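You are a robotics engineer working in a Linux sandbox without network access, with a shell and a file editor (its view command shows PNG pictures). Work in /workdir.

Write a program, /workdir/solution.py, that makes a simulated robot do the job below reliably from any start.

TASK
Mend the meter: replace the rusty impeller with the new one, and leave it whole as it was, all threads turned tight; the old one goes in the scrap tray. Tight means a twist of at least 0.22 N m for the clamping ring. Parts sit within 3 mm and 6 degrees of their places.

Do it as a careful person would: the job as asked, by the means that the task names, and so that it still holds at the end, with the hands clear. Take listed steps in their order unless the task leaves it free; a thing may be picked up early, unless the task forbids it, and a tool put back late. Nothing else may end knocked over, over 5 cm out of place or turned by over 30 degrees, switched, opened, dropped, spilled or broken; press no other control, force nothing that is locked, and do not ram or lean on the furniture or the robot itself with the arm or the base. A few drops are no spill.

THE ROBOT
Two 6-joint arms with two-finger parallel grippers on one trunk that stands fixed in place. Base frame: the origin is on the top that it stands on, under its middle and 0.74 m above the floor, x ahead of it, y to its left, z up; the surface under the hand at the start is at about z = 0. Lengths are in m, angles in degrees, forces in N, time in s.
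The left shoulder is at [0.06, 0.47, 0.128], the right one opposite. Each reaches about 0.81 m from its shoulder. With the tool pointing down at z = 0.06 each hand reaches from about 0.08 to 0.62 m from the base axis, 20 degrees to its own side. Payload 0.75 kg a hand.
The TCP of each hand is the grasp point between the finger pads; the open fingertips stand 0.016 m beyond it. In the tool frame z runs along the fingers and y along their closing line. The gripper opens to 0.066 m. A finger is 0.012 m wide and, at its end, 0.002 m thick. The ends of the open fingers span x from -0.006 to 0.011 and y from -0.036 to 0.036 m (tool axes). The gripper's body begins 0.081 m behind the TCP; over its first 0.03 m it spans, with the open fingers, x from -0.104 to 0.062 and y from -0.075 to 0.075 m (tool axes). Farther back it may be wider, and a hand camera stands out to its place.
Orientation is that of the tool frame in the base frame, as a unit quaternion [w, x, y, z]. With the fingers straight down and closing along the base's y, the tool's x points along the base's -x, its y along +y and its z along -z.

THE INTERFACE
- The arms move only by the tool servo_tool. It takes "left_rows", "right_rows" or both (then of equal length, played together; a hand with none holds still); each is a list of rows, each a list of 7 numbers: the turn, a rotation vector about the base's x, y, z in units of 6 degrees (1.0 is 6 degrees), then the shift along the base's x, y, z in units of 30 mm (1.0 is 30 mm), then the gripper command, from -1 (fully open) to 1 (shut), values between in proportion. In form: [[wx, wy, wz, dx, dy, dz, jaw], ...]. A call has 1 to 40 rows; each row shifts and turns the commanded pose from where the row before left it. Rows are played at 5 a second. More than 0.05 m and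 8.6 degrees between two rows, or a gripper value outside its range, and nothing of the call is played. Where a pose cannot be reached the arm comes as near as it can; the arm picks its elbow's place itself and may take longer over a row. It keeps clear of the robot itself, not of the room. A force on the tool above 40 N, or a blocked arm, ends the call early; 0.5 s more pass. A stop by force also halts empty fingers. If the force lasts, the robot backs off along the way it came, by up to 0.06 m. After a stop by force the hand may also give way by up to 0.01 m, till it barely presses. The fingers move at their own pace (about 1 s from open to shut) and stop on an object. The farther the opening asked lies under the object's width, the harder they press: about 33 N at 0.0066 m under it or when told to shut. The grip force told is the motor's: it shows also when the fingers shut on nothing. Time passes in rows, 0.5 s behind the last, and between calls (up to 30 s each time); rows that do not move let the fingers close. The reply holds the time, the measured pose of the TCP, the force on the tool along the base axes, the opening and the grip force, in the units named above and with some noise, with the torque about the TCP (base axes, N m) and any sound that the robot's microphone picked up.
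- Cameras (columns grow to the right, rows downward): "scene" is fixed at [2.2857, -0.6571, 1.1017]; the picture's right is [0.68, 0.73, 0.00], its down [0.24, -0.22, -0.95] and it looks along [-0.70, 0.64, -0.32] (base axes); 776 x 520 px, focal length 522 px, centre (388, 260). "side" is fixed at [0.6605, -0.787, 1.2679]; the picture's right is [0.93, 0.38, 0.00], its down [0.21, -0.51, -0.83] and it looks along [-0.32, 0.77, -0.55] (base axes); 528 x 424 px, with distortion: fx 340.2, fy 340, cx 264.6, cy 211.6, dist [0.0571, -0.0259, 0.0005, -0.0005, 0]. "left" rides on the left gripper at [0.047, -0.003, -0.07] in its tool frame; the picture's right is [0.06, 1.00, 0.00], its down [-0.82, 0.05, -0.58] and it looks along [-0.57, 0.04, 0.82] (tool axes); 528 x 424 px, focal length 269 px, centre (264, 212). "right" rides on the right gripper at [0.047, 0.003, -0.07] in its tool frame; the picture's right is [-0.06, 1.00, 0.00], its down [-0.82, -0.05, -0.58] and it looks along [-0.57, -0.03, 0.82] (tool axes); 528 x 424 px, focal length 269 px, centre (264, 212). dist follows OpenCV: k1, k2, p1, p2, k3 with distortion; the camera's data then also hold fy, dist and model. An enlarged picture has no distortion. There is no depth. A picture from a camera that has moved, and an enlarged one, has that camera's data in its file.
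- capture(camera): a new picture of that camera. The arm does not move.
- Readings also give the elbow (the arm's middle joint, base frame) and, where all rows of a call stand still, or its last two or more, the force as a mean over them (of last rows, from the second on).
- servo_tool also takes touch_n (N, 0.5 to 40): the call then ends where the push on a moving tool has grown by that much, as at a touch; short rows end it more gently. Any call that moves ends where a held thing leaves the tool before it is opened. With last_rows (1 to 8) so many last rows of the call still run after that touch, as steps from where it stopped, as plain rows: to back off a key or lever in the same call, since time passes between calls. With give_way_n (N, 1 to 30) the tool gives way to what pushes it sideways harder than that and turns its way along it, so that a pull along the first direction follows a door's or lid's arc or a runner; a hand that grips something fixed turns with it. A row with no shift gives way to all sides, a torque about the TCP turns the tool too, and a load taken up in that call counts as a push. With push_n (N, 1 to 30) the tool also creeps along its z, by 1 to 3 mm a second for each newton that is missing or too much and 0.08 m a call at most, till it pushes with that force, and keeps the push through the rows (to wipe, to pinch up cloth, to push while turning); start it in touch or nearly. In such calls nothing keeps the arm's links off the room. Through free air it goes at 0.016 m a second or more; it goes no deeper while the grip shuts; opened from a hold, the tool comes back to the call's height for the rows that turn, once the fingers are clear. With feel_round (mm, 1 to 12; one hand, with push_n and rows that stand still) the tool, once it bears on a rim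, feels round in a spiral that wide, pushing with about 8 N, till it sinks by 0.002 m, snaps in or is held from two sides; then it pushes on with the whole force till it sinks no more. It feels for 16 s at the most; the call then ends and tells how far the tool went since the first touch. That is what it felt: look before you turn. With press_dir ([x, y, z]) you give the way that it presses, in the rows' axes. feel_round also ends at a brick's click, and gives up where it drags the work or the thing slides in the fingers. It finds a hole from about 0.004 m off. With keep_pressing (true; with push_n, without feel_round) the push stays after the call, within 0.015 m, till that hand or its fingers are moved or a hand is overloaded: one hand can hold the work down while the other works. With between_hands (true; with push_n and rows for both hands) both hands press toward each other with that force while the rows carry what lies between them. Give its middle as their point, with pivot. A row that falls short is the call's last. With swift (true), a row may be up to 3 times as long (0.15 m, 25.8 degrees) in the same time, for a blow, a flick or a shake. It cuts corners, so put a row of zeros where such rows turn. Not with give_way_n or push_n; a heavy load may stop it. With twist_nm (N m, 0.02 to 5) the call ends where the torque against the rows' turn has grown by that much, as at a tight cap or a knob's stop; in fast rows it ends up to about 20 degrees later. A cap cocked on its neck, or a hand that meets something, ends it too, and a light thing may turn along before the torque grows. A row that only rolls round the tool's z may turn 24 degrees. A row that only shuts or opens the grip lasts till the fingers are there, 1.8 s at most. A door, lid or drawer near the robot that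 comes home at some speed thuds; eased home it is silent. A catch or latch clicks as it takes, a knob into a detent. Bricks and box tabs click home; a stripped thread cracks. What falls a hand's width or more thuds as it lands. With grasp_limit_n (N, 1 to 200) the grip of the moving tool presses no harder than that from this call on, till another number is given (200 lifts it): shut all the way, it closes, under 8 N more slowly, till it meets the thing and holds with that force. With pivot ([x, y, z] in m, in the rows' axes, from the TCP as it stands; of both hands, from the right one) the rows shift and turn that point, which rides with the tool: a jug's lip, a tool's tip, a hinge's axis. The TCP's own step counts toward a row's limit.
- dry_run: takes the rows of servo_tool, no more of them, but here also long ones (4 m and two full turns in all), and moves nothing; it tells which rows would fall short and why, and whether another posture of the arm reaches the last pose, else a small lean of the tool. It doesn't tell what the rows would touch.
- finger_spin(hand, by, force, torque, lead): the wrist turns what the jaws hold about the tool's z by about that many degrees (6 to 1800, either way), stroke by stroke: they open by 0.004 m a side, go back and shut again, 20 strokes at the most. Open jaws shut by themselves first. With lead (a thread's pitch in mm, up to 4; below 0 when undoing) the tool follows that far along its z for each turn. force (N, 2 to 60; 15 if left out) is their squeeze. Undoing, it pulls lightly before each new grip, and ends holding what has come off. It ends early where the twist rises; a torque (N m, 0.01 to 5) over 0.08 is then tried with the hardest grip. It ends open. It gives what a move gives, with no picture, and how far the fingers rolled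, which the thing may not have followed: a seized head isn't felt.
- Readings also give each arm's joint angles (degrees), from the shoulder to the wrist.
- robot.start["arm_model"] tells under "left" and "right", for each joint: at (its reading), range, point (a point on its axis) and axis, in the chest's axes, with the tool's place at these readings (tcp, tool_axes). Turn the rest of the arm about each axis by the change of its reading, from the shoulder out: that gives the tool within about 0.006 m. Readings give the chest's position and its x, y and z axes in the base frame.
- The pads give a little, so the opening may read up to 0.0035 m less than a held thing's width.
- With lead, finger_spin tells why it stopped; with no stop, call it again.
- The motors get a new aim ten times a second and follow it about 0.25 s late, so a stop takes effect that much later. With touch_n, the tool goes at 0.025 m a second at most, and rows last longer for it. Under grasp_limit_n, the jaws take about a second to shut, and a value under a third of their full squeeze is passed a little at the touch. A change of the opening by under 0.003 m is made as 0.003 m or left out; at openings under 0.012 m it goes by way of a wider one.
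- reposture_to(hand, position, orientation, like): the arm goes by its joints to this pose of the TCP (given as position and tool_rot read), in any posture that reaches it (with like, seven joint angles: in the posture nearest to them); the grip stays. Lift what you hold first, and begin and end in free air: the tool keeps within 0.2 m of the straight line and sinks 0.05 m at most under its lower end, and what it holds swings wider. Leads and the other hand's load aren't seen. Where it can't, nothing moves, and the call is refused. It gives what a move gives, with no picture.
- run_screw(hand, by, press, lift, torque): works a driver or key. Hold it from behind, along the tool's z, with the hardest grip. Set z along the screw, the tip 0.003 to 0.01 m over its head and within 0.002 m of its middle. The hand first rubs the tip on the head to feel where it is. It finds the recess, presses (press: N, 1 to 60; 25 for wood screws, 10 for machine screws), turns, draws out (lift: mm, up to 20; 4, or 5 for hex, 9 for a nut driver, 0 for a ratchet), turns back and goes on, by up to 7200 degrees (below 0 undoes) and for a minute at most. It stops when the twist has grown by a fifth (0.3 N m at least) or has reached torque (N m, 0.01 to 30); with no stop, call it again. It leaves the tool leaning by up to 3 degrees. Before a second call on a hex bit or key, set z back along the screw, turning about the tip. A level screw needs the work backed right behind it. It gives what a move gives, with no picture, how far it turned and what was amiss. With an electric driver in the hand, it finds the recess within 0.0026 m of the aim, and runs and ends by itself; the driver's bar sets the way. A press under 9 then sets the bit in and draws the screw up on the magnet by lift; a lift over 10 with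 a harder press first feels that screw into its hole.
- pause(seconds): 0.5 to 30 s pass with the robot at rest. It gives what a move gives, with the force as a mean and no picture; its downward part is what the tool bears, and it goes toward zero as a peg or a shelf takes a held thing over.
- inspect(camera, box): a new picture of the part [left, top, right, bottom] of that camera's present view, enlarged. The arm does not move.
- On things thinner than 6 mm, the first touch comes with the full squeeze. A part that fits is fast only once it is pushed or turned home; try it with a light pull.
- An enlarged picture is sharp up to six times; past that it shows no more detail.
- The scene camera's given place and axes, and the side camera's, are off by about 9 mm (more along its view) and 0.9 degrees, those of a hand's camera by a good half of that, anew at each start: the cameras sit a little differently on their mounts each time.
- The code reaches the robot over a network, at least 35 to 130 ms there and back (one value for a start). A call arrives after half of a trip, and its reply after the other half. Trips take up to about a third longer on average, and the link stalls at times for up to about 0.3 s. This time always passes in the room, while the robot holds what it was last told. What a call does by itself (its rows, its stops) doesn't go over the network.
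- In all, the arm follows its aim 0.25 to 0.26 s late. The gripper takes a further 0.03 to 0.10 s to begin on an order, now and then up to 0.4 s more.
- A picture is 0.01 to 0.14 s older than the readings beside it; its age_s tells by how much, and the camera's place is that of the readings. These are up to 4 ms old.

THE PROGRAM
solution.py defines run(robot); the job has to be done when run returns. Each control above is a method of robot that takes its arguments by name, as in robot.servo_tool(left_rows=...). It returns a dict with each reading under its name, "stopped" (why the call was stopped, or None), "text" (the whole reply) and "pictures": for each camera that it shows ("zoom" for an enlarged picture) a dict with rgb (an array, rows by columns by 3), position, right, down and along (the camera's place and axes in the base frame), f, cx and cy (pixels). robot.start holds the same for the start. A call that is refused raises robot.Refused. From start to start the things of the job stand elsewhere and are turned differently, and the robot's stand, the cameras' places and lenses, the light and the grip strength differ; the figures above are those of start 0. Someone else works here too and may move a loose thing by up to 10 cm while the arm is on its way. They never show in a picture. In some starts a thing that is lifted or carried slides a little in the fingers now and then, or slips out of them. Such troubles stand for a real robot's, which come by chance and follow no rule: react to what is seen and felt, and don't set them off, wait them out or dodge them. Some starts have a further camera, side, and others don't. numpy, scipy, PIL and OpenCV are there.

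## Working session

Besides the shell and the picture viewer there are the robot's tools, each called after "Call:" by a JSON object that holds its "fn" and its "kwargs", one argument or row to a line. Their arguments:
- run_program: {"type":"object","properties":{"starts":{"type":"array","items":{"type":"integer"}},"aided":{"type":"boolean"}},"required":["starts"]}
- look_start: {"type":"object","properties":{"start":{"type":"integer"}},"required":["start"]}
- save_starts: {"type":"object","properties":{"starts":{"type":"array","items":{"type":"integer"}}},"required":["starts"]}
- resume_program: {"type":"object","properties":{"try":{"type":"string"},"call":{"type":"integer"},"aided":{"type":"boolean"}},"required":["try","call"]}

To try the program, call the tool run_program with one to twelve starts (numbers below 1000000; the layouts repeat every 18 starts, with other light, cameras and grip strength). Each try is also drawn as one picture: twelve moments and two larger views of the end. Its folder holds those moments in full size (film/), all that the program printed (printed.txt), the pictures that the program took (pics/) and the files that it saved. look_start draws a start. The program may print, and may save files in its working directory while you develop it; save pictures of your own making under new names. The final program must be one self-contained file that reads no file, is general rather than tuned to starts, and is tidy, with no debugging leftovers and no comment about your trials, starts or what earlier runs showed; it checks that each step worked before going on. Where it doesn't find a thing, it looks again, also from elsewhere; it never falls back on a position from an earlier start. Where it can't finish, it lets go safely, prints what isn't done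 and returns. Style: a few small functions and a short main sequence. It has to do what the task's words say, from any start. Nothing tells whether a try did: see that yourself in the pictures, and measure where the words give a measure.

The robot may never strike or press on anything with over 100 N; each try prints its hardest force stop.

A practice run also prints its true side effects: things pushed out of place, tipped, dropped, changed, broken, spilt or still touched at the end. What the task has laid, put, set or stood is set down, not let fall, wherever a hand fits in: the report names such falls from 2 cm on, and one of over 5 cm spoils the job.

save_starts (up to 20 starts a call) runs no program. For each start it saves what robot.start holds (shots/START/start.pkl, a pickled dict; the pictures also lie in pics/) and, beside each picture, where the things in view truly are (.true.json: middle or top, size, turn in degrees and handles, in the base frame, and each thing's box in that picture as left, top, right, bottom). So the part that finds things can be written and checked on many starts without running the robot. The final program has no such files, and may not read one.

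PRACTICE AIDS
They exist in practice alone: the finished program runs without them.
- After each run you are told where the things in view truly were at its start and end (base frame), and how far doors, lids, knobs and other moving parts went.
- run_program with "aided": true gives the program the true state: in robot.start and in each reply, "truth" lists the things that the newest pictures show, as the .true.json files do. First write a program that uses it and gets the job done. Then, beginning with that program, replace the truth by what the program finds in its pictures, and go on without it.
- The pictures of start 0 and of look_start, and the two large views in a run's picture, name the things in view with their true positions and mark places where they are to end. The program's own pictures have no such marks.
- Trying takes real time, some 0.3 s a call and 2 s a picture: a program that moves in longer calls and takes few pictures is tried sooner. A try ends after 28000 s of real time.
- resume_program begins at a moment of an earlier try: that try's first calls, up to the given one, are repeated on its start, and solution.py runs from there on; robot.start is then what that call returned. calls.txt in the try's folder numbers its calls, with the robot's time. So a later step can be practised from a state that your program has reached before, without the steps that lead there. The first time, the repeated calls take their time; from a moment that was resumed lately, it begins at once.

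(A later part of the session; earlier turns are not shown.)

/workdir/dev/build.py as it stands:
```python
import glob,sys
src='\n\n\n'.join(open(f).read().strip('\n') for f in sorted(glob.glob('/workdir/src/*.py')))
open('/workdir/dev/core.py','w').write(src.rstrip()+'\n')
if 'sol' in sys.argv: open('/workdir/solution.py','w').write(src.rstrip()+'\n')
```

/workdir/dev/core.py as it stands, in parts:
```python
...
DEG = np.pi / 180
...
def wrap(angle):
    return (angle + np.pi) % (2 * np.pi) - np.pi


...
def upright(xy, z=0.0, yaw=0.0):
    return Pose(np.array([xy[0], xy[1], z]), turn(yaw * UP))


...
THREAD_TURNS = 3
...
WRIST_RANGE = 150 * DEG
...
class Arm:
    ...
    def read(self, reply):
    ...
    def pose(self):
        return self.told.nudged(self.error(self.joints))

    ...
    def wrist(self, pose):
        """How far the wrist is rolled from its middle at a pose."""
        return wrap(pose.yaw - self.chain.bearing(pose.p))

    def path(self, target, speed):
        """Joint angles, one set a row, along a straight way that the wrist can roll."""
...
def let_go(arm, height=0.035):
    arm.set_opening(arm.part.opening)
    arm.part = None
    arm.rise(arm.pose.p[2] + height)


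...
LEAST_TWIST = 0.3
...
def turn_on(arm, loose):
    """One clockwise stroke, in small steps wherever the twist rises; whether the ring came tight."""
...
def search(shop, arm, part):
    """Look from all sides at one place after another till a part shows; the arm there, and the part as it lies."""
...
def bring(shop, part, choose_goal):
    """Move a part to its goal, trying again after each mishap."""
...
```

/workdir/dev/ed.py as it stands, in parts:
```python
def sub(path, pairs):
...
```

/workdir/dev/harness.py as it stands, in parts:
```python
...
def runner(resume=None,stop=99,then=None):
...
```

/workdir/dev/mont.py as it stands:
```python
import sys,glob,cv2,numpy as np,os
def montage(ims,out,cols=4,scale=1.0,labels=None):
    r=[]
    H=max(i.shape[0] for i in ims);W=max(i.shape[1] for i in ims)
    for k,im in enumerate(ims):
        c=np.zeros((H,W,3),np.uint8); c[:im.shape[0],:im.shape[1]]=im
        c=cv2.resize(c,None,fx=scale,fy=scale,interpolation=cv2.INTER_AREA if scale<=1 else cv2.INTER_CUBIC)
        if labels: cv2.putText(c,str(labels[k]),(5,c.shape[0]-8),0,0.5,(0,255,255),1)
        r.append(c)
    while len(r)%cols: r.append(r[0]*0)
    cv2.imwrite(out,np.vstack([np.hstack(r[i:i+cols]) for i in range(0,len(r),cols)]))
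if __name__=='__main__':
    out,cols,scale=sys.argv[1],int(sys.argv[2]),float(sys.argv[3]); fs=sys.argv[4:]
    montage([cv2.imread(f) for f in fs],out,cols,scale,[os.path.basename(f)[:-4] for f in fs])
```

```bash
cd /workdir && cat dev/ed.py; grep -n "def turn_on" -A42 src/60_handling.py | head -60; grep -n "def refit" -B2 -A4 src/70_main.py; head -8 src/70_main.py
```

```text
def sub(path, pairs):
    path='/workdir/src/'+path; s=open(path).read()
    for a,b in pairs:
        if isinstance(a,tuple):
            i=s.index(a[0]); j=s.index(a[1],i) if a[1] else len(s); s=s[:i]+b+s[j:]
        else:
            assert s.count(a)==1,(path,a,s.count(a)); s=s.replace(a,b)
    open(path,'w').write(s)
169:def turn_on(arm, loose):
170-    """One clockwise stroke, in small steps wherever the twist rises; whether the ring came tight."""
171-    for _ in range(6):
172-        arm.roll(-WRIST_RANGE - arm.wrist(arm.pose), 5 * DEG, twist_nm=0.15)
173-        if not arm.stopped:
174-            loose.append(arm.twist)
175-            break
176-        twists = [0]
177-        while len(twists) < 19 and max(twists) < AIMED_TWIST and arm.wrist(arm.pose) > -WRIST_RANGE - 15 * DEG:
178-            arm.roll(-1.5 * DEG)
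179-            twists.append(arm.twist - np.median(loose))
180-        if max(twists) >= LEAST_TWIST:
181-            return True
182-        if arm.wrist(arm.pose) < -WRIST_RANGE + 10 * DEG:
183-            break
184-    return False
185-
186-
187-def screw_on(shop, arm, ring):
188-    """Run the held ring down its thread till it is tight."""
189-    loose = [0.15]
190-    for stroke in range(7):
191-        start = arm.wrist(arm.pose)
192-        tight = turn_on(arm, loose)
193-        count_turns(shop, ring, arm.wrist(arm.pose) - start)
194-        if not arm.holds(ring):
195-            raise Mishap("the ring slipped out")
196-        if tight and ring.turns > THREAD_TURNS - 0.75:
197-            return
198-        let_go(arm)
199-        if tight:
200-            raise Mishap("the ring jams on its thread")
201-        if stroke == 0:
202-            confirm(shop, arm, ring, ring.pose)
203-        regrip(shop, arm, ring, WRIST_RANGE)
204-    let_go(arm)
205-    raise Mishap("the ring does not catch its thread")
206-
207-
208-def snap_on(arm):
209-    """Press the held hood down ever harder till it snaps home, and ease off."""
210-    for force in range(15, 34, 6):
211-        if not any("snap" in sound for sound in arm.sounds):
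88-
89-
90:def refit(shop, part):
91-    bring(shop, part, lambda: upright(shop.bench.pose.p, part.seat, part.pose.yaw) if part.vaned else shop.seat(part))
92-
93-
94-def withdraw(shop):


# -------------------------------------------------------------------- the job

def pick(shop, arm, part, goal):
    shop.make_way(arm)
    if part.name == "ring" and shop.in_meter(part):
        unscrew(shop, arm, part)
```

```bash
cd /workdir && python3 - <<'E'
import sys; sys.path.insert(0,'dev')
from ed import sub
sub('60_handling.py',[
('''the twist rises; whether the ring came tight."""''','''the twist rises; the twist (N m) if tight, else 0."""'''),
('''        if max(twists) >= LEAST_TWIST:
            return True
        if arm.wrist(arm.pose) < -WRIST_RANGE + 10 * DEG:
            break
    return False
''','''        if max(twists) >= LEAST_TWIST:
            return max(twists)
        if arm.wrist(arm.pose) < -WRIST_RANGE + 10 * DEG:
            break
    return 0
'''),
('        tight = turn_on(arm, loose)\n','        twist = turn_on(arm, loose)\n'),
('''        if tight and ring.turns > THREAD_TURNS - 0.75:
            return
        let_go(arm)
        if tight:
''','''        if twist and ring.turns > THREAD_TURNS - 0.75:
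            print(f"The ring is tight at {twist:.2f} N m.")
            return
        let_go(arm)
        if twist:
''')])
sub('70_main.py',[
('''# -------------------------------------------------------------------- the job

''','''# -------------------------------------------------------------------- the job

DIAL_SLACK = 3.5 * DEG


'''),
('''def refit(shop, part):
    bring(shop, part, lambda: upright(shop.bench.pose.p, part.seat, part.pose.yaw) if part.vaned else shop.seat(part))
''','''def refit(shop, part):
    """Put a part in its seat, and do it over if it has a dial that does not face as it did at first."""
    def seat():
        return upright(shop.bench.pose.p, part.seat, part.pose.yaw) if part.vaned else shop.seat(part)

    for _ in range(4):
        bring(shop, part, seat)
        if part.dial is None or abs(wrap(part.pose.yaw - seat().yaw)) < DIAL_SLACK:
            return
        print("The dial has come out askew.")
''')])
E
python3 dev/build.py && diff dev/core.py dev/sol_062.py; awk 'length>120' dev/core.py | wc -l
cat > solution.py <<'E'
import sys; sys.path.insert(0,'/workdir/dev')
from harness import *
core.DIAL_SLACK=0.0
run=runner()
E
```

```text
1325c1325
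<     """One clockwise stroke, in small steps wherever the twist rises; the twist (N m) if tight, else 0."""
---
>     """One clockwise stroke, in small steps wherever the twist rises; whether the ring came tight."""
1336c1336
<             return max(twists)
---
>             return True
1339c1339
<     return 0
---
>     return False
1347c1347
<         twist = turn_on(arm, loose)
---
>         tight = turn_on(arm, loose)
1351,1352c1351
<         if twist and ring.turns > THREAD_TURNS - 0.75:
<             print(f"The ring is tight at {twist:.2f} N m.")
---
>         if tight and ring.turns > THREAD_TURNS - 0.75:
1355c1354
<         if twist:
---
>         if tight:
1487,1489d1485
< DIAL_SLACK = 3.5 * DEG
< 
< 
1576,1584c1572
<     """Put a part in its seat, and do it over if it has a dial that does not face as it did at first."""
<     def seat():
<         return upright(shop.bench.pose.p, part.seat, part.pose.yaw) if part.vaned else shop.seat(part)
< 
<     for _ in range(4):
<         bring(shop, part, seat)
<         if part.dial is None or abs(wrap(part.pose.yaw - seat().yaw)) < DIAL_SLACK:
<             return
<         print("The dial has come out askew.")
---
>     bring(shop, part, lambda: upright(shop.bench.pose.p, part.seat, part.pose.yaw) if part.vaned else shop.seat(part))
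0
```

Call:
{"fn": "run_program", "kwargs": {
  "starts": [522,225,226,227,228,229,230,231,232,233,234,235],
  "aided": true
}}

```text
start 522: the program ran to its end; ended at 814 s after 522 calls; force stops 0; side effects: none; picture: runs/064_start522/film.png
truly, at the start (base frame, m): new impeller middle [0.141, -0.167, 0.025], turned 99.0 degrees; meter register middle [0.245, 0.0, 0.087], turned 90.0 degrees; meter hood middle [0.245, 0.0, 0.077], turned 90.0 degrees; scrap top [0.02, 0.14, 0.004], turned 90.0 degrees; scrap tray middle [0.02, 0.14, 0.015], turned 90.0 degrees
truly, at the end (base frame, m): meter register middle [0.245, 0.0, 0.087], turned 90.0 degrees; meter hood middle [0.245, 0.0, 0.077], turned 93.0 degrees; rusty impeller middle [0.014, 0.143, 0.029], turned 90.0 degrees; scrap top [0.02, 0.14, 0.004], turned 90.0 degrees
The ring is tight at 0.48 N m.
The dial has come out askew.
The dial has come out askew.
The dial has come out askew.
The dial has come out askew.
The meter is mended.

start 225: the program ran to its end; ended at 852 s after 561 calls; force stops 0; side effects: none; picture: runs/064_start225/film.png
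truly, at the start (base frame, m): new impeller middle [0.025, -0.224, 0.025], turned -89.0 degrees; meter register middle [0.245, 0.0, 0.087], turned 90.0 degrees; meter hood middle [0.245, 0.0, 0.077], turned 90.0 degrees; scrap top [0.02, 0.14, 0.004], turned 90.0 degrees; scrap tray middle [0.02, 0.14, 0.015], turned 90.0 degrees
truly, at the end (base frame, m): new impeller middle [0.246, -0.001, 0.053], turned -90.0 degrees; meter register middle [0.245, 0.0, 0.087], turned 90.0 degrees; meter hood middle [0.245, 0.0, 0.077], turned 88.0 degrees; rusty impeller middle [0.013, 0.142, 0.029], turned 89.0 degrees; scrap top [0.02, 0.14, 0.004], turned 90.0 degrees
Trying again: the plate is not where it was
The ring is tight at 0.43 N m.
The dial has come out askew.
The dial has come out askew.
The dial has come out askew.
The dial has come out askew.
The meter is mended.

start 226: the program ran to its end; ended at 809 s after 541 calls; force stops 0; side effects: none; picture: runs/064_start226/film.png
truly, at the start (base frame, m): new impeller middle [0.366, 0.035, 0.025], turned -153.0 degrees; meter register middle [0.245, 0.05, 0.087], turned 90.0 degrees; meter hood middle [0.245, 0.05, 0.077], turned 90.0 degrees; scrap tray middle [0.02, 0.19, 0.015], turned 90.0 degrees
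truly, at the end (base frame, m): meter register middle [0.246, 0.049, 0.087], turned 90.0 degrees; meter hood middle [0.245, 0.05, 0.077], turned 88.0 degrees
The ring is tight at 0.76 N m.
The dial has come out askew.
The dial has come out askew.
The dial has come out askew.
The dial has come out askew.
Trying again: the hood is not where it was
The meter is mended.

start 227: the program ran to its end; ended at 829 s after 572 calls; force stops 0; side effects: none; picture: runs/064_start227/film.png
truly, at the start (base frame, m): new impeller middle [0.117, 0.008, 0.025], turned 20.0 degrees; meter register middle [0.173, -0.103, 0.087], turned 45.0 degrees; meter hood middle [0.173, -0.103, 0.077], turned 45.0 degrees; scrap top [0.113, 0.156, 0.004], turned 45.0 degrees; scrap tray middle [0.113, 0.156, 0.015], turned 45.0 degrees
truly, at the end (base frame, m): new impeller middle [0.175, -0.102, 0.053], turned 20.0 degrees; meter register middle [0.172, -0.102, 0.087], turned 46.0 degrees; meter hood middle [0.173, -0.103, 0.077], turned 46.0 degrees; rusty impeller middle [0.111, 0.157, 0.029], turned 44.0 degrees; scrap top [0.113, 0.156, 0.004], turned 45.0 degrees
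The ring is tight at 0.55 N m.
The dial has come out askew.
The dial has come out askew.
The dial has come out askew.
The dial has come out askew.
The meter is mended.

start 228: the program ran to its end; ended at 803 s after 519 calls; force stops 0; side effects: none; picture: runs/064_start228/film.png
truly, at the start (base frame, m): new impeller middle [0.126, -0.04, 0.025], turned 89.0 degrees; meter register middle [0.18, -0.244, 0.087], turned -45.0 degrees; meter hood middle [0.18, -0.244, 0.077], turned -45.0 degrees; scrap top [0.438, -0.184, 0.004], turned -45.0 degrees; scrap tray middle [0.438, -0.184, 0.015], turned -45.0 degrees
truly, at the end (base frame, m): new impeller middle [0.18, -0.244, 0.053], turned 89.0 degrees; meter register middle [0.181, -0.245, 0.087], turned -45.0 degrees; meter hood middle [0.18, -0.244, 0.077], turned -45.0 degrees; rusty impeller middle [0.445, -0.18, 0.029], turned -45.0 degrees; scrap top [0.438, -0.184, 0.004], turned -45.0 degrees; scrap tray middle [0.438, -0.184, 0.015], turned -45.0 degrees
The ring is tight at 0.43 N m.
The dial has come out askew.
The dial has come out askew.
The dial has come out askew.
The dial has come out askew.
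The meter is mended.

start 229: the program ran to its end; ended at 735 s after 500 calls; force stops 0; side effects: none; picture: runs/064_start229/film.png
truly, at the start (base frame, m): new impeller middle [0.31, 0.193, 0.025], turned -112.0 degrees; meter register middle [0.18, 0.244, 0.087], turned -135.0 degrees; meter hood middle [0.18, 0.244, 0.077], turned -135.0 degrees; scrap top [0.24, -0.014, 0.004], turned -135.0 degrees
truly, at the end (base frame, m): meter register middle [0.18, 0.243, 0.087], turned -135.0 degrees; meter hood middle [0.18, 0.244, 0.077], turned -135.0 degrees; rusty impeller middle [0.242, -0.014, 0.029], turned -135.0 degrees; scrap top [0.24, -0.014, 0.004], turned -135.0 degrees
The ring is tight at 0.55 N m.
The dial has come out askew.
The dial has come out askew.
The dial has come out askew.
The dial has come out askew.
The meter is mended.

start 230: the program ran to its end; ended at 793 s after 516 calls; force stops 0; side effects: none; picture: runs/064_start230/film.png
truly, at the start (base frame, m): new impeller middle [0.136, -0.109, 0.025], turned -7.0 degrees; meter register middle [0.11, -0.244, 0.087], turned -45.0 degrees; meter hood middle [0.11, -0.244, 0.077], turned -45.0 degrees; scrap top [0.368, -0.184, 0.004], turned -45.0 degrees; scrap tray middle [0.368, -0.184, 0.015], turned -45.0 degrees
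truly, at the end (base frame, m): meter register middle [0.11, -0.244, 0.087], turned -45.0 degrees; meter hood middle [0.11, -0.244, 0.077], turned -45.0 degrees; rusty impeller middle [0.368, -0.184, 0.029], turned -45.0 degrees; scrap top [0.368, -0.184, 0.004], turned -45.0 degrees; scrap tray middle [0.368, -0.184, 0.015], turned -45.0 degrees
The ring is tight at 0.73 N m.
The dial has come out askew.
The dial has come out askew.
The dial has come out askew.
The dial has come out askew.
The meter is mended.

start 231: the program ran to its end; ended at 778 s after 529 calls; force stops 0; side effects: none; picture: runs/064_start231/film.png
truly, at the start (base frame, m): new impeller middle [0.095, 0.03, 0.025], turned -147.0 degrees; meter register middle [0.245, 0.0, 0.087], turned 90.0 degrees; meter hood middle [0.245, 0.0, 0.077], turned 90.0 degrees; scrap top [0.02, 0.14, 0.004], turned 90.0 degrees; scrap tray middle [0.02, 0.14, 0.015], turned 90.0 degrees
truly, at the end (base frame, m): meter register middle [0.245, 0.0, 0.087], turned 90.0 degrees; meter hood middle [0.245, 0.0, 0.077], turned 90.0 degrees; rusty impeller middle [0.015, 0.14, 0.029], turned 90.0 degrees; scrap top [0.02, 0.14, 0.004], turned 90.0 degrees
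The ring is tight at 0.46 N m.
The dial has come out askew.
The dial has come out askew.
The dial has come out askew.
The dial has come out askew.
The meter is mended.

start 232: the program ran to its end; ended at 804 s after 533 calls; force stops 0; side effects: none; picture: runs/064_start232/film.png
truly, at the start (base frame, m): new impeller middle [0.039, -0.191, 0.025], turned 97.0 degrees; meter register middle [0.245, 0.0, 0.087], turned 90.0 degrees; meter hood middle [0.245, 0.0, 0.077], turned 90.0 degrees; scrap top [0.02, 0.14, 0.004], turned 90.0 degrees; scrap tray middle [0.02, 0.14, 0.015], turned 90.0 degrees
truly, at the end (base frame, m): new impeller middle [0.245, 0.001, 0.053], turned 97.0 degrees; meter register middle [0.245, 0.0, 0.087], turned 90.0 degrees; meter hood middle [0.245, 0.0, 0.077], turned 89.0 degrees; rusty impeller middle [0.012, 0.139, 0.029], turned 90.0 degrees; scrap top [0.02, 0.14, 0.004], turned 90.0 degrees
The ring is tight at 0.53 N m.
The dial has come out askew.
The dial has come out askew.
The dial has come out askew.
The dial has come out askew.
The meter is mended.

start 233: the program ran to its end; ended at 825 s after 547 calls; force stops 0; side effects: none; picture: runs/064_start233/film.png
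truly, at the start (base frame, m): new impeller middle [0.255, 0.152, 0.025], turned 21.0 degrees; meter register middle [0.11, 0.244, 0.087], turned -135.0 degrees; meter hood middle [0.11, 0.244, 0.077], turned -135.0 degrees; scrap top [0.17, -0.014, 0.004], turned -135.0 degrees
truly, at the end (base frame, m): new impeller middle [0.111, 0.243, 0.053], turned 20.0 degrees; meter register middle [0.11, 0.243, 0.087], turned -135.0 degrees; meter hood middle [0.11, 0.244, 0.077], turned -134.0 degrees; rusty impeller middle [0.166, -0.016, 0.029], turned -135.0 degrees; scrap top [0.17, -0.014, 0.004], turned -135.0 degrees
Trying again: the new impeller is not where it was
The ring is tight at 0.48 N m.
The dial has come out askew.
The dial has come out askew.
The dial has come out askew.
The dial has come out askew.
The meter is mended.

start 234: the program ran to its end; ended at 806 s after 519 calls; force stops 0; side effects: none; picture: runs/064_start234/film.png
truly, at the start (base frame, m): new impeller middle [0.141, -0.167, 0.025], turned 99.0 degrees; meter register middle [0.245, 0.0, 0.087], turned 90.0 degrees; meter hood middle [0.245, 0.0, 0.077], turned 90.0 degrees; scrap top [0.02, 0.14, 0.004], turned 90.0 degrees; scrap tray middle [0.02, 0.14, 0.015], turned 90.0 degrees
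truly, at the end (base frame, m): new impeller middle [0.246, 0.0, 0.053], turned 99.0 degrees; meter register middle [0.245, 0.0, 0.087], turned 91.0 degrees; meter hood middle [0.245, 0.0, 0.077], turned 93.0 degrees; rusty impeller middle [0.014, 0.135, 0.029], turned 90.0 degrees; scrap top [0.02, 0.14, 0.004], turned 90.0 degrees
The ring is tight at 0.77 N m.
The dial has come out askew.
The dial has come out askew.
The dial has come out askew.
The dial has come out askew.
The meter is mended.

start 235: the program ran to its end; ended at 840 s after 554 calls; force stops 0; side effects: none; picture: runs/064_start235/film.png
truly, at the start (base frame, m): new impeller middle [0.129, -0.061, 0.025], turned -60.0 degrees; meter register middle [0.245, 0.0, 0.087], turned 90.0 degrees; meter hood middle [0.245, 0.0, 0.077], turned 90.0 degrees; scrap top [0.02, 0.14, 0.004], turned 90.0 degrees; scrap tray middle [0.02, 0.14, 0.015], turned 90.0 degrees
truly, at the end (base frame, m): new impeller middle [0.246, -0.001, 0.053], turned -61.0 degrees; meter hood middle [0.245, 0.0, 0.077], turned 91.0 degrees; rusty impeller middle [0.012, 0.141, 0.029], turned 90.0 degrees; scrap top [0.02, 0.14, 0.004], turned 90.0 degrees
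Trying again: stopped in row 3 (right hand): the held thing left the tool
The ring is tight at 0.51 N m.
The dial has come out askew.
The dial has come out askew.
The dial has come out askew.
The dial has come out askew.
The meter is mended.
```

```bash
cd /workdir && python3 - <<'E'
import glob,re,numpy as np
w=lambda a:(a+22.5)%45-22.5
E=[]
for d in sorted(glob.glob('runs/064_start*')):
    L=open(d+'/log.txt').read().split('\n'); on=False; conf=False; r=[]
    for l in L:
        if 'refit register' in l: on=True
        if on and 'confirm' in l and 'register' in l: conf=True
        if conf and 'FIT register' in l:
            m=re.search(r'yaw (-?\d+)/(-?[\d.]+)',l); conf=False
            if m: r.append((w(float(m[1])),w(float(m[2]))))
    print(d[-3:],r, [l[-60:] for l in L if 'END cpu' in l]); E+=r
E=np.array(E); print(len(E),'max est err',abs(E[:,0]-E[:,1]).max(),'max true',abs(E[:,1]).max())
E
python3 dev/build.py sol && cp solution.py dev/sol_065.py && rm -rf dev/src_065 && cp -r src dev/src_065 && md5sum solution.py && python3 -m pyflakes solution.py 2>&1 | head; python3 -c "import ast;ast.parse(open('solution.py').read())"; grep -n "open(\|pickle\|truth\|sys\.\|os\." solution.py; wc -l solution.py
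```

```text
225 [(-1.0, -1.0), (0.0, 0.0), (1.0, 0.0), (0.0, 0.0)] [' 561  852.0  END cpu 113 rss 288']
226 [(-1.0, 0.0), (-1.0, 0.0), (-1.0, 1.0), (-1.0, 0.0)] [' 541  808.7  END cpu 113 rss 296']
227 [(1.0, 0.0), (0.0, 0.0), (0.0, 0.0), (2.0, 0.0)] [' 572  828.5  END cpu 103 rss 273']
228 [(0.0, 0.0), (1.0, 1.0), (1.0, 1.0), (0.0, 0.0)] [' 519  803.4  END cpu 98 rss 273']
229 [(-1.0, -1.0), (-1.0, -1.0), (0.0, 0.0), (0.0, 0.0)] [' 500  735.1  END cpu 91 rss 275']
230 [(1.0, 1.0), (0.0, 0.0), (1.0, 0.0), (0.0, 1.0)] [' 516  793.3  END cpu 96 rss 273']
231 [(1.0, 1.0), (0.0, 0.0), (1.0, 0.0), (0.0, 0.0)] [' 529  777.6  END cpu 94 rss 272']
232 [(-1.0, 0.0), (-1.0, 0.0), (-1.0, -1.0), (0.0, 0.0)] [' 533  804.0  END cpu 95 rss 275']
233 [(0.0, 0.0), (1.0, 0.0), (2.0, 1.0), (1.0, 0.0)] [' 547  824.6  END cpu 113 rss 291']
234 [(2.0, 0.0), (1.0, 0.0), (1.0, 0.0), (2.0, 1.0)] [' 519  805.6  END cpu 96 rss 274']
235 [(1.0, 0.0), (0.0, 0.0), (0.0, 0.0), (1.0, 0.0)] [' 554  840.0  END cpu 109 rss 278']
522 [(2.0, 1.0), (2.0, 1.0), (1.0, 1.0), (0.0, 0.0)] [' 522  813.5  END cpu 93 rss 281']
48 max est err 2.0 max true 1.0
e6aa2329ed6cf42a949d138b83c49a02  solution.py
python3.13: No module named pyflakes
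1620 solution.py
```

Call:
{"fn": "run_program", "kwargs": {
  "starts": [534,535,536,537,538,539,540,541,542,543,544,545],
  "aided": false
}}

```text
start 534: the program ran to its end; ended at 696 s after 444 calls; force stops 0; side effects: none; picture: runs/065_start534/film.png
truly, at the start (base frame, m): new impeller middle [0.126, -0.04, 0.025], turned 89.0 degrees; meter register middle [0.18, -0.244, 0.087], turned -45.0 degrees; meter hood middle [0.18, -0.244, 0.077], turned -45.0 degrees; scrap top [0.438, -0.184, 0.004], turned -45.0 degrees; scrap tray middle [0.438, -0.184, 0.015], turned -45.0 degrees; water meter leaflet middle [0.513, -0.009, 0.133], turned -46.0 degrees
truly, at the end (base frame, m): new impeller middle [0.18, -0.242, 0.053], turned 89.0 degrees; meter register middle [0.181, -0.244, 0.087], turned -45.0 degrees; meter hood middle [0.18, -0.244, 0.077], turned -45.0 degrees; rusty impeller middle [0.444, -0.183, 0.029], turned -45.0 degrees; scrap top [0.438, -0.184, 0.004], turned -45.0 degrees; scrap tray middle [0.438, -0.184, 0.015], turned -45.0 degrees
The ring is tight at 0.68 N m.
The meter is mended.

start 535: the program ran to its end; ended at 657 s after 439 calls; force stops 0; side effects: none; picture: runs/065_start535/film.png
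truly, at the start (base frame, m): new impeller middle [0.31, 0.193, 0.025], turned -112.0 degrees; meter hood middle [0.18, 0.244, 0.077], turned -135.0 degrees; scrap top [0.24, -0.014, 0.004], turned -135.0 degrees
truly, at the end (base frame, m): new impeller middle [0.18, 0.243, 0.053], turned -112.0 degrees; meter register middle [0.18, 0.244, 0.087], turned -135.0 degrees; meter hood middle [0.18, 0.244, 0.077], turned -135.0 degrees; rusty impeller middle [0.242, -0.016, 0.029], turned -135.0 degrees; scrap top [0.24, -0.014, 0.004], turned -135.0 degrees
The ring is tight at 0.58 N m.
The meter is mended.

start 536: the program ran to its end; ended at 830 s after 531 calls; force stops 0; side effects: none; picture: runs/065_start536/film.png
truly, at the start (base frame, m): new impeller middle [0.136, -0.109, 0.025], turned -7.0 degrees; meter register middle [0.11, -0.244, 0.087], turned -45.0 degrees; meter hood middle [0.11, -0.244, 0.077], turned -45.0 degrees; scrap top [0.368, -0.184, 0.004], turned -45.0 degrees; scrap tray middle [0.368, -0.184, 0.015], turned -45.0 degrees
truly, at the end (base frame, m): new impeller middle [0.11, -0.243, 0.053], turned -7.0 degrees; meter register middle [0.11, -0.243, 0.087], turned -44.0 degrees; meter hood middle [0.11, -0.244, 0.077], turned -45.0 degrees; rusty impeller middle [0.366, -0.182, 0.029], turned -45.0 degrees; scrap top [0.368, -0.184, 0.004], turned -45.0 degrees; scrap tray middle [0.368, -0.184, 0.015], turned -45.0 degrees
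Trying again: the ring does not go into its seat
Trying again: the ring does not go into its seat
Trying again: the ring does not go into its seat
The ring is tight at 0.46 N m.
The meter is mended.

start 537: the program ran to its end; ended at 722 s after 454 calls; force stops 0; side effects: none; picture: runs/065_start537/film.png
truly, at the start (base frame, m): meter register middle [0.245, 0.0, 0.087], turned 90.0 degrees; meter hood middle [0.245, 0.0, 0.077], turned 90.0 degrees; scrap top [0.02, 0.14, 0.004], turned 90.0 degrees; scrap tray middle [0.02, 0.14, 0.015], turned 90.0 degrees
truly, at the end (base frame, m): meter register middle [0.245, 0.0, 0.087], turned 91.0 degrees; meter hood middle [0.245, 0.0, 0.077], turned 91.0 degrees; rusty impeller middle [0.013, 0.14, 0.029], turned 89.0 degrees; scrap top [0.02, 0.14, 0.004], turned 90.0 degrees
The ring is tight at 0.63 N m.
The meter is mended.

start 538: the program ran to its end; ended at 715 s after 445 calls; force stops 0; side effects: none; picture: runs/065_start538/film.png
truly, at the start (base frame, m): new impeller middle [0.039, -0.191, 0.025], turned 97.0 degrees; meter register middle [0.245, 0.0, 0.087], turned 90.0 degrees; meter hood middle [0.245, 0.0, 0.077], turned 90.0 degrees; scrap top [0.02, 0.14, 0.004], turned 90.0 degrees; scrap tray middle [0.02, 0.14, 0.015], turned 90.0 degrees
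truly, at the end (base frame, m): new impeller middle [0.246, 0.001, 0.053], turned 97.0 degrees; meter register middle [0.246, 0.0, 0.087], turned 89.0 degrees; meter hood middle [0.245, 0.0, 0.077], turned 89.0 degrees; rusty impeller middle [0.016, 0.143, 0.029], turned 90.0 degrees; scrap top [0.02, 0.14, 0.004], turned 90.0 degrees
The ring is tight at 0.42 N m.
The meter is mended.

start 539: the program ran to its end; ended at 731 s after 487 calls; force stops 0; side effects: none; picture: runs/065_start539/film.png
truly, at the start (base frame, m): new impeller middle [0.255, 0.152, 0.025], turned 21.0 degrees; meter register middle [0.11, 0.244, 0.087], turned -135.0 degrees; meter hood middle [0.11, 0.244, 0.077], turned -135.0 degrees; scrap top [0.17, -0.014, 0.004], turned -135.0 degrees; water meter leaflet middle [0.462, -0.005, 0.133], turned -136.0 degrees
truly, at the end (base frame, m): meter register middle [0.11, 0.244, 0.087], turned -135.0 degrees; meter hood middle [0.11, 0.244, 0.077], turned -136.0 degrees; rusty impeller middle [0.166, -0.016, 0.029], turned -136.0 degrees; scrap top [0.17, -0.014, 0.004], turned -135.0 degrees
Trying again: the plate is not where it was
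The ring is tight at 0.44 N m.
The meter is mended.

start 540: the program ran to its end; ended at 55 s after 36 calls; force stops 0; side effects: none; picture: runs/065_start540/film.png
truly, at the start (base frame, m): new impeller middle [0.141, -0.167, 0.025], turned 99.0 degrees; meter register middle [0.245, 0.0, 0.087], turned 90.0 degrees; meter hood middle [0.245, 0.0, 0.077], turned 90.0 degrees; scrap top [0.02, 0.14, 0.004], turned 90.0 degrees; scrap tray middle [0.02, 0.14, 0.015], turned 90.0 degrees
truly, at the end (base frame, m): new impeller middle [0.141, -0.167, 0.025], turned 99.0 degrees; meter register middle [0.245, 0.0, 0.087], turned 90.0 degrees; meter hood middle [0.245, 0.0, 0.077], turned 90.0 degrees; scrap top [0.02, 0.14, 0.004], turned 90.0 degrees
Stopped: a hand camera does not show its fingers clearly. Still to do: lay aside the hood, lay aside the register, lay aside the ring, lay aside the plate, scrap the rusty impeller, refit the new impeller, refit the plate, refit the ring, refit the register, refit the hood.

start 541: the program ran to its end; ended at 699 s after 453 calls; force stops 0; side effects: none; picture: runs/065_start541/film.png
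truly, at the start (base frame, m): new impeller middle [0.129, -0.061, 0.025], turned -60.0 degrees; meter register middle [0.245, 0.0, 0.087], turned 90.0 degrees; meter hood middle [0.245, 0.0, 0.077], turned 90.0 degrees; scrap top [0.02, 0.14, 0.004], turned 90.0 degrees; scrap tray middle [0.02, 0.14, 0.015], turned 90.0 degrees
truly, at the end (base frame, m): new impeller middle [0.245, 0.0, 0.053], turned -60.0 degrees; meter register middle [0.245, 0.0, 0.087], turned 91.0 degrees; meter hood middle [0.245, 0.0, 0.077], turned 91.0 degrees; rusty impeller middle [0.013, 0.14, 0.029], turned 89.0 degrees; scrap top [0.02, 0.14, 0.004], turned 90.0 degrees
The ring is tight at 0.54 N m.
The meter is mended.

start 542: the program ran to its end; ended at 687 s after 450 calls; force stops 0; side effects: none; picture: runs/065_start542/film.png
truly, at the start (base frame, m): new impeller middle [0.15, -0.16, 0.025], turned 50.0 degrees; meter register middle [0.244, 0.032, 0.087], turned 135.0 degrees; meter hood middle [0.244, 0.032, 0.077], turned 135.0 degrees; scrap top [0.151, -0.028, 0.004], turned 135.0 degrees; scrap tray middle [0.151, -0.028, 0.015], turned 135.0 degrees; water meter leaflet middle [-0.114, -0.154, 0.133], turned 141.0 degrees
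truly, at the end (base frame, m): meter register middle [0.245, 0.032, 0.087], turned 135.0 degrees; meter hood middle [0.244, 0.032, 0.077], turned 134.0 degrees; rusty impeller middle [0.151, -0.025, 0.029], turned 135.0 degrees; scrap top [0.151, -0.028, 0.004], turned 135.0 degrees
The ring is tight at 0.79 N m.
The meter is mended.

start 543: the program ran to its end; ended at 693 s after 460 calls; force stops 0; side effects: none; picture: runs/065_start543/film.png
truly, at the start (base frame, m): new impeller middle [0.149, -0.082, 0.025], turned 137.0 degrees; meter register middle [0.245, 0.0, 0.087], turned 90.0 degrees; meter hood middle [0.245, 0.0, 0.077], turned 90.0 degrees; scrap tray middle [0.02, 0.14, 0.015], turned 90.0 degrees
truly, at the end (base frame, m): new impeller middle [0.245, 0.001, 0.053], turned 135.0 degrees; meter register middle [0.245, 0.0, 0.087], turned 90.0 degrees; meter hood middle [0.245, 0.0, 0.077], turned 91.0 degrees; rusty impeller middle [0.011, 0.143, 0.029], turned 91.0 degrees; scrap top [0.02, 0.14, 0.004], turned 90.0 degrees
The ring is tight at 0.53 N m.
The meter is mended.

start 544: the program ran to its end; ended at 692 s after 455 calls; force stops 0; side effects: none; picture: runs/065_start544/film.png
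truly, at the start (base frame, m): new impeller middle [0.123, -0.055, 0.025], turned 176.0 degrees; meter register middle [0.245, 0.0, 0.087], turned 90.0 degrees; meter hood middle [0.245, 0.0, 0.077], turned 90.0 degrees; scrap top [0.02, 0.14, 0.004], turned 90.0 degrees; scrap tray middle [0.02, 0.14, 0.015], turned 90.0 degrees
truly, at the end (base frame, m): new impeller middle [0.245, 0.0, 0.053], turned 177.0 degrees; meter register middle [0.245, 0.0, 0.087], turned 91.0 degrees; meter hood middle [0.245, 0.0, 0.077], turned 91.0 degrees; rusty impeller middle [0.015, 0.142, 0.029], turned 90.0 degrees; scrap top [0.02, 0.14, 0.004], turned 90.0 degrees
The ring is tight at 0.66 N m.
The meter is mended.

start 545: the program ran to its end; ended at 728 s after 490 calls; force stops 0; side effects: none; picture: runs/065_start545/film.png
truly, at the start (base frame, m): new impeller middle [0.067, -0.067, 0.025], turned 90.0 degrees; meter register middle [0.173, -0.103, 0.087], turned 45.0 degrees; meter hood middle [0.173, -0.103, 0.077], turned 45.0 degrees; scrap top [0.113, 0.156, 0.004], turned 45.0 degrees; scrap tray middle [0.113, 0.156, 0.015], turned 45.0 degrees
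truly, at the end (base frame, m): new impeller middle [0.173, -0.102, 0.053], turned 89.0 degrees; meter register middle [0.173, -0.102, 0.087], turned 45.0 degrees; meter hood middle [0.173, -0.103, 0.077], turned 45.0 degrees; rusty impeller middle [0.111, 0.158, 0.029], turned 46.0 degrees; scrap top [0.113, 0.156, 0.004], turned 45.0 degrees
The ring is tight at 0.68 N m.
The meter is mended.
```

```bash
cd /workdir && ls runs/065_start540/pics/*.png; python3 dev/mont.py /tmp/m540.png 4 0.85 $(ls runs/065_start540/pics/*.png | grep -v scene | grep -v side | grep -v 000_| sort); cat dev/data.py | head -60
```

```text
runs/065_start540/pics/000_left.png
runs/065_start540/pics/000_right.png
runs/065_start540/pics/000_scene.png
runs/065_start540/pics/000_side.png
runs/065_start540/pics/011_left.png
runs/065_start540/pics/013_left.png
runs/065_start540/pics/016_left.png
runs/065_start540/pics/018_left.png
runs/065_start540/pics/020_left.png
runs/065_start540/pics/023_left.png
runs/065_start540/pics/026_right.png
runs/065_start540/pics/029_right.png
runs/065_start540/pics/031_right.png
runs/065_start540/pics/033_right.png
runs/065_start540/pics/036_right.png
runs/065_start540/pics/038_right.png
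import sys; sys.path.insert(0,'/workdir/dev')
from core import *
import pickle, time, glob, json, os
from mont import montage
np.set_printoptions(precision=4, suppress=True, linewidth=200)
U=np.repeat([1000,57.3],3)
HEIGHT={'hood':.054,'register':.026,'ring':.016,'plate':.028,'new impeller':.05,'rusty impeller':.05}
PARTS={p.name:p for p in make_parts()}
class Run:
    def __init__(s,run):
        s.dir=f'/workdir/runs/{run}'; s.name=run; s.d=pickle.load(open(s.dir+'/views.pkl','rb')); s.views={v['n']:v for v in s.d['views']}; s.fits=s.d['fits']
        s.files=sorted([f for f in glob.glob(s.dir+'/pics/*.png') if not os.path.basename(f).startswith('000')],key=lambda f:int(os.path.basename(f).split('_')[0]))
        s.file=dict(zip(list(s.views)[::-1],s.files[::-1]))
    def view(s,n):
        d=s.views[n]; rgb=cv2.imread(s.file[n])[...,::-1].copy()
        v=View(dict(rgb=rgb,f=d['f'],cx=d['centre'][0]+.5,cy=d['centre'][1]+.5,right=[1,0,0],down=[0,1,0],along=[0,0,1],position=[0,0,0]),Pose(*d['pose']))
        m=Pose(*d['mount']); balance(v,d['wood']); v.clear=1-finger_shadow(v,m,d['opening']); v.tool=v.pose@m.inverse(); v.things=d['truth']; v.n=n; v.d=d
        return v
def true_pose(p,t): return upright(t['centre'],t['centre'][2]-HEIGHT[p.name]/2+p.grip,t['yaw']*DEG)
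def draw(v,p,pose,r=None,size=300,dots=True):
    c=v.pixels(pose.place([0,0,-p.grip/2])); r=r or 1.5*v.f*.034/norm(pose.p-v.pose.p); k=size/2/r
    im=cv2.warpAffine(v.rgb[...,::-1]*(.6+.4*v.clear[...,None]),np.array([[k,0,size/2-k*c[0]],[0,k,size/2-k*c[1]]]),(size,size),flags=cv2.INTER_CUBIC).clip(0,255).astype(np.uint8)
    P=p.edges[:,0]; P=P[p.shows(P,pose.inverse().place(v.pose.p))]
    for q in (v.pixels(pose.place(P))-c)*k+size/2 if dots else []: cv2.circle(im,(int(q[0]*16),int(q[1]*16)),14,(0,255,0),-1,cv2.LINE_AA,4)
    return im
```

View /tmp/m540.png

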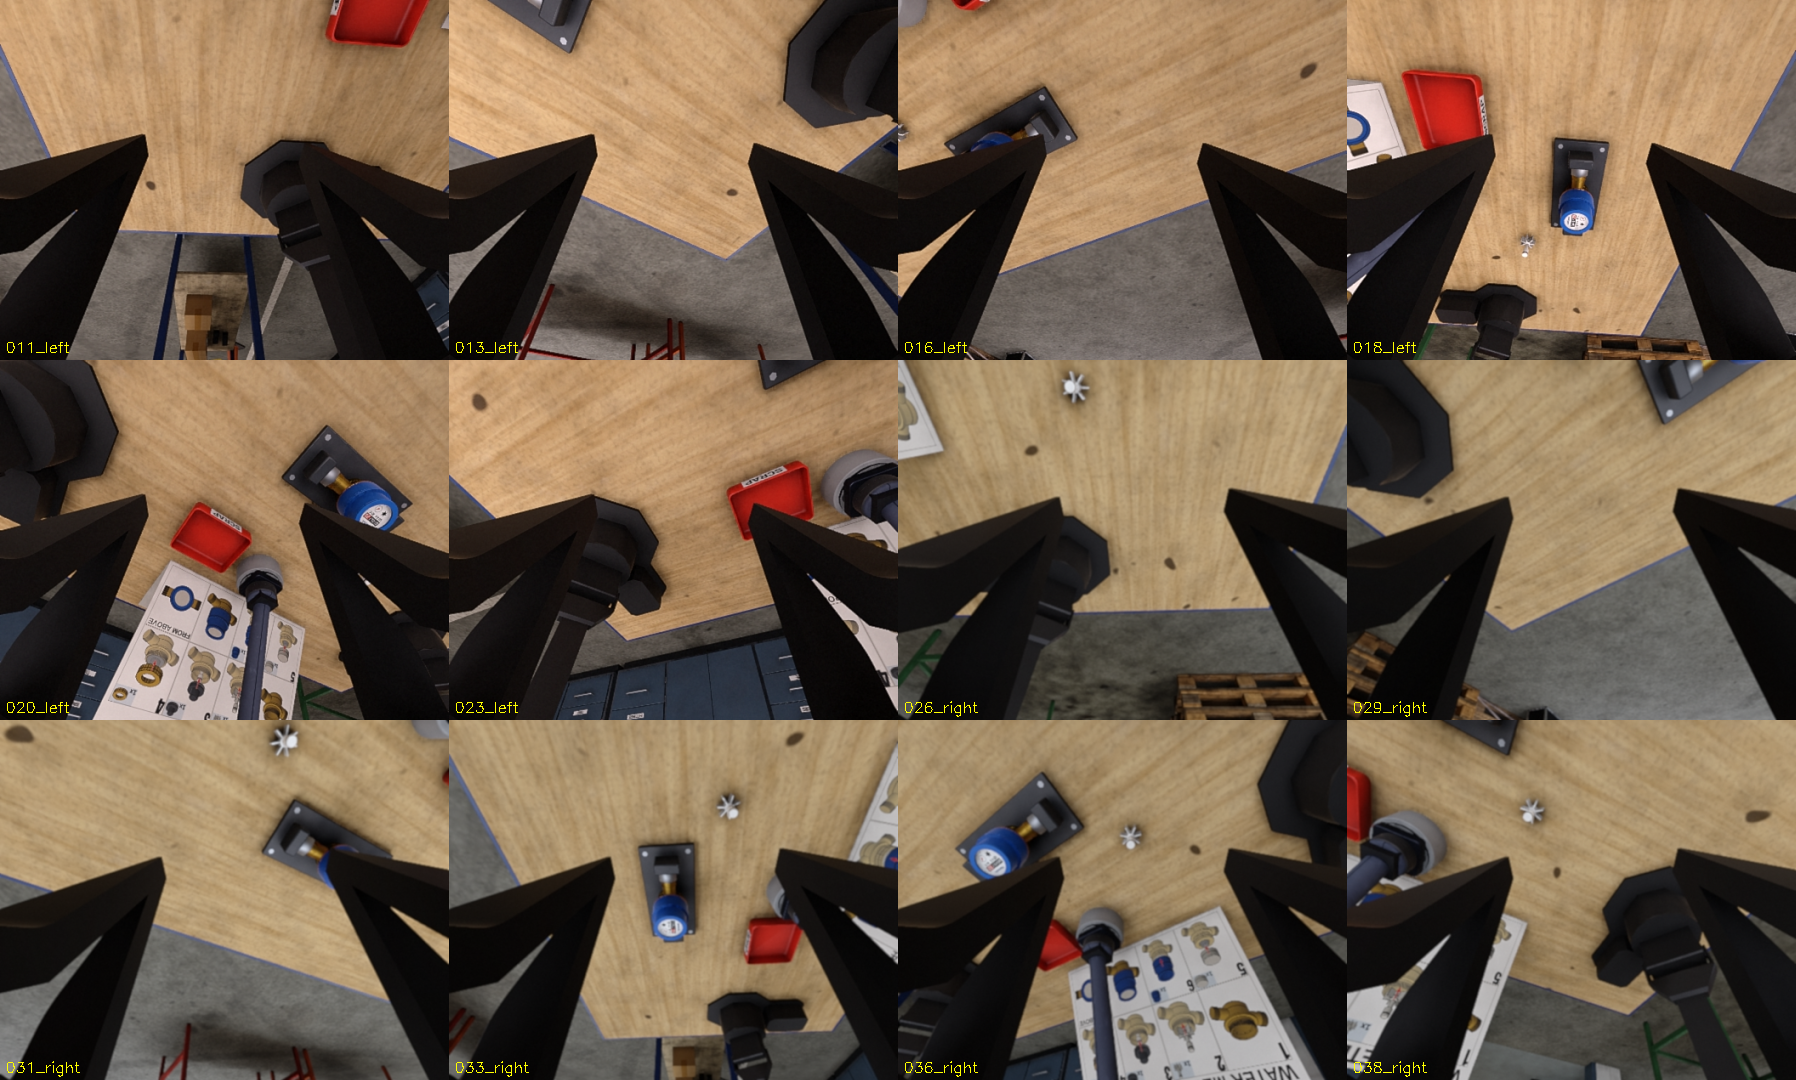

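Call:
{"fn": "save_starts", "kwargs": {
  "starts": [540]
}}

```text
shots/540: start.pkl, pics/000_scene.true.json, pics/000_right.true.json, pics/000_left.true.json, pics/000_side.true.json
```

```bash
cd /workdir && ls shots | tr '\n' ' '; cat runs/065_start540/pics/011_left.json; cat runs/065_start540/pics/026_right.json; ls dev; du -sh runs; df -h . | tail -1; ls runs | wc -l
```

```text
0 1 10 11 12 13 131 136 14 15 16 17 2 3 4 5 540 6 7 8 9 {"position": [0.2231, 0.1746, 0.3891], "right": [-0.9937, -0.1125, 0.0036], "down": [-0.0893, 0.8078, 0.5826], "along": [-0.0685, 0.5786, -0.8127], "f": 269.3, "cx": 264.0, "cy": 212.0, "age_s": 0.034}{"position": [0.2239, -0.1752, 0.3923], "right": [0.9939, -0.1105, 0.0007], "down": [-0.0911, -0.8158, 0.571], "along": [-0.0624, -0.5676, -0.8209], "f": 269.3, "cx": 264.0, "cy": 212.0, "age_s": 0.048}__pycache__
an1.py
an2.py
bench.py
build.py
core.py
data.py
dl.py
drops.py
ed.py
ev.py
ev.sh
exp.py
faults.py
fv.py
fv2.py
harness.py
lab.py
lg.sh
lib0.py
mem.py
mont.py
patchck.py
pf1.py
pf2.py
plot.py
replay.py
ringz.py
sfm.py
sm.py
sol_042.py
sol_055.py
sol_061.py
sol_062.py
sol_065.py
src_042
src_055
src_061
src_062
src_065
st1.py
sv1.py
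sv2.py
t.py
t1.py
t10.py
t11.py
t12.py
t13.py
t14.py
t2.py
t3.py
t4.py
t5.py
t6.py
t7.py
t8.py
t9.py
wrapper.py
53G	runs
/dev/vda        252G   60G   23G  73% /
282
```

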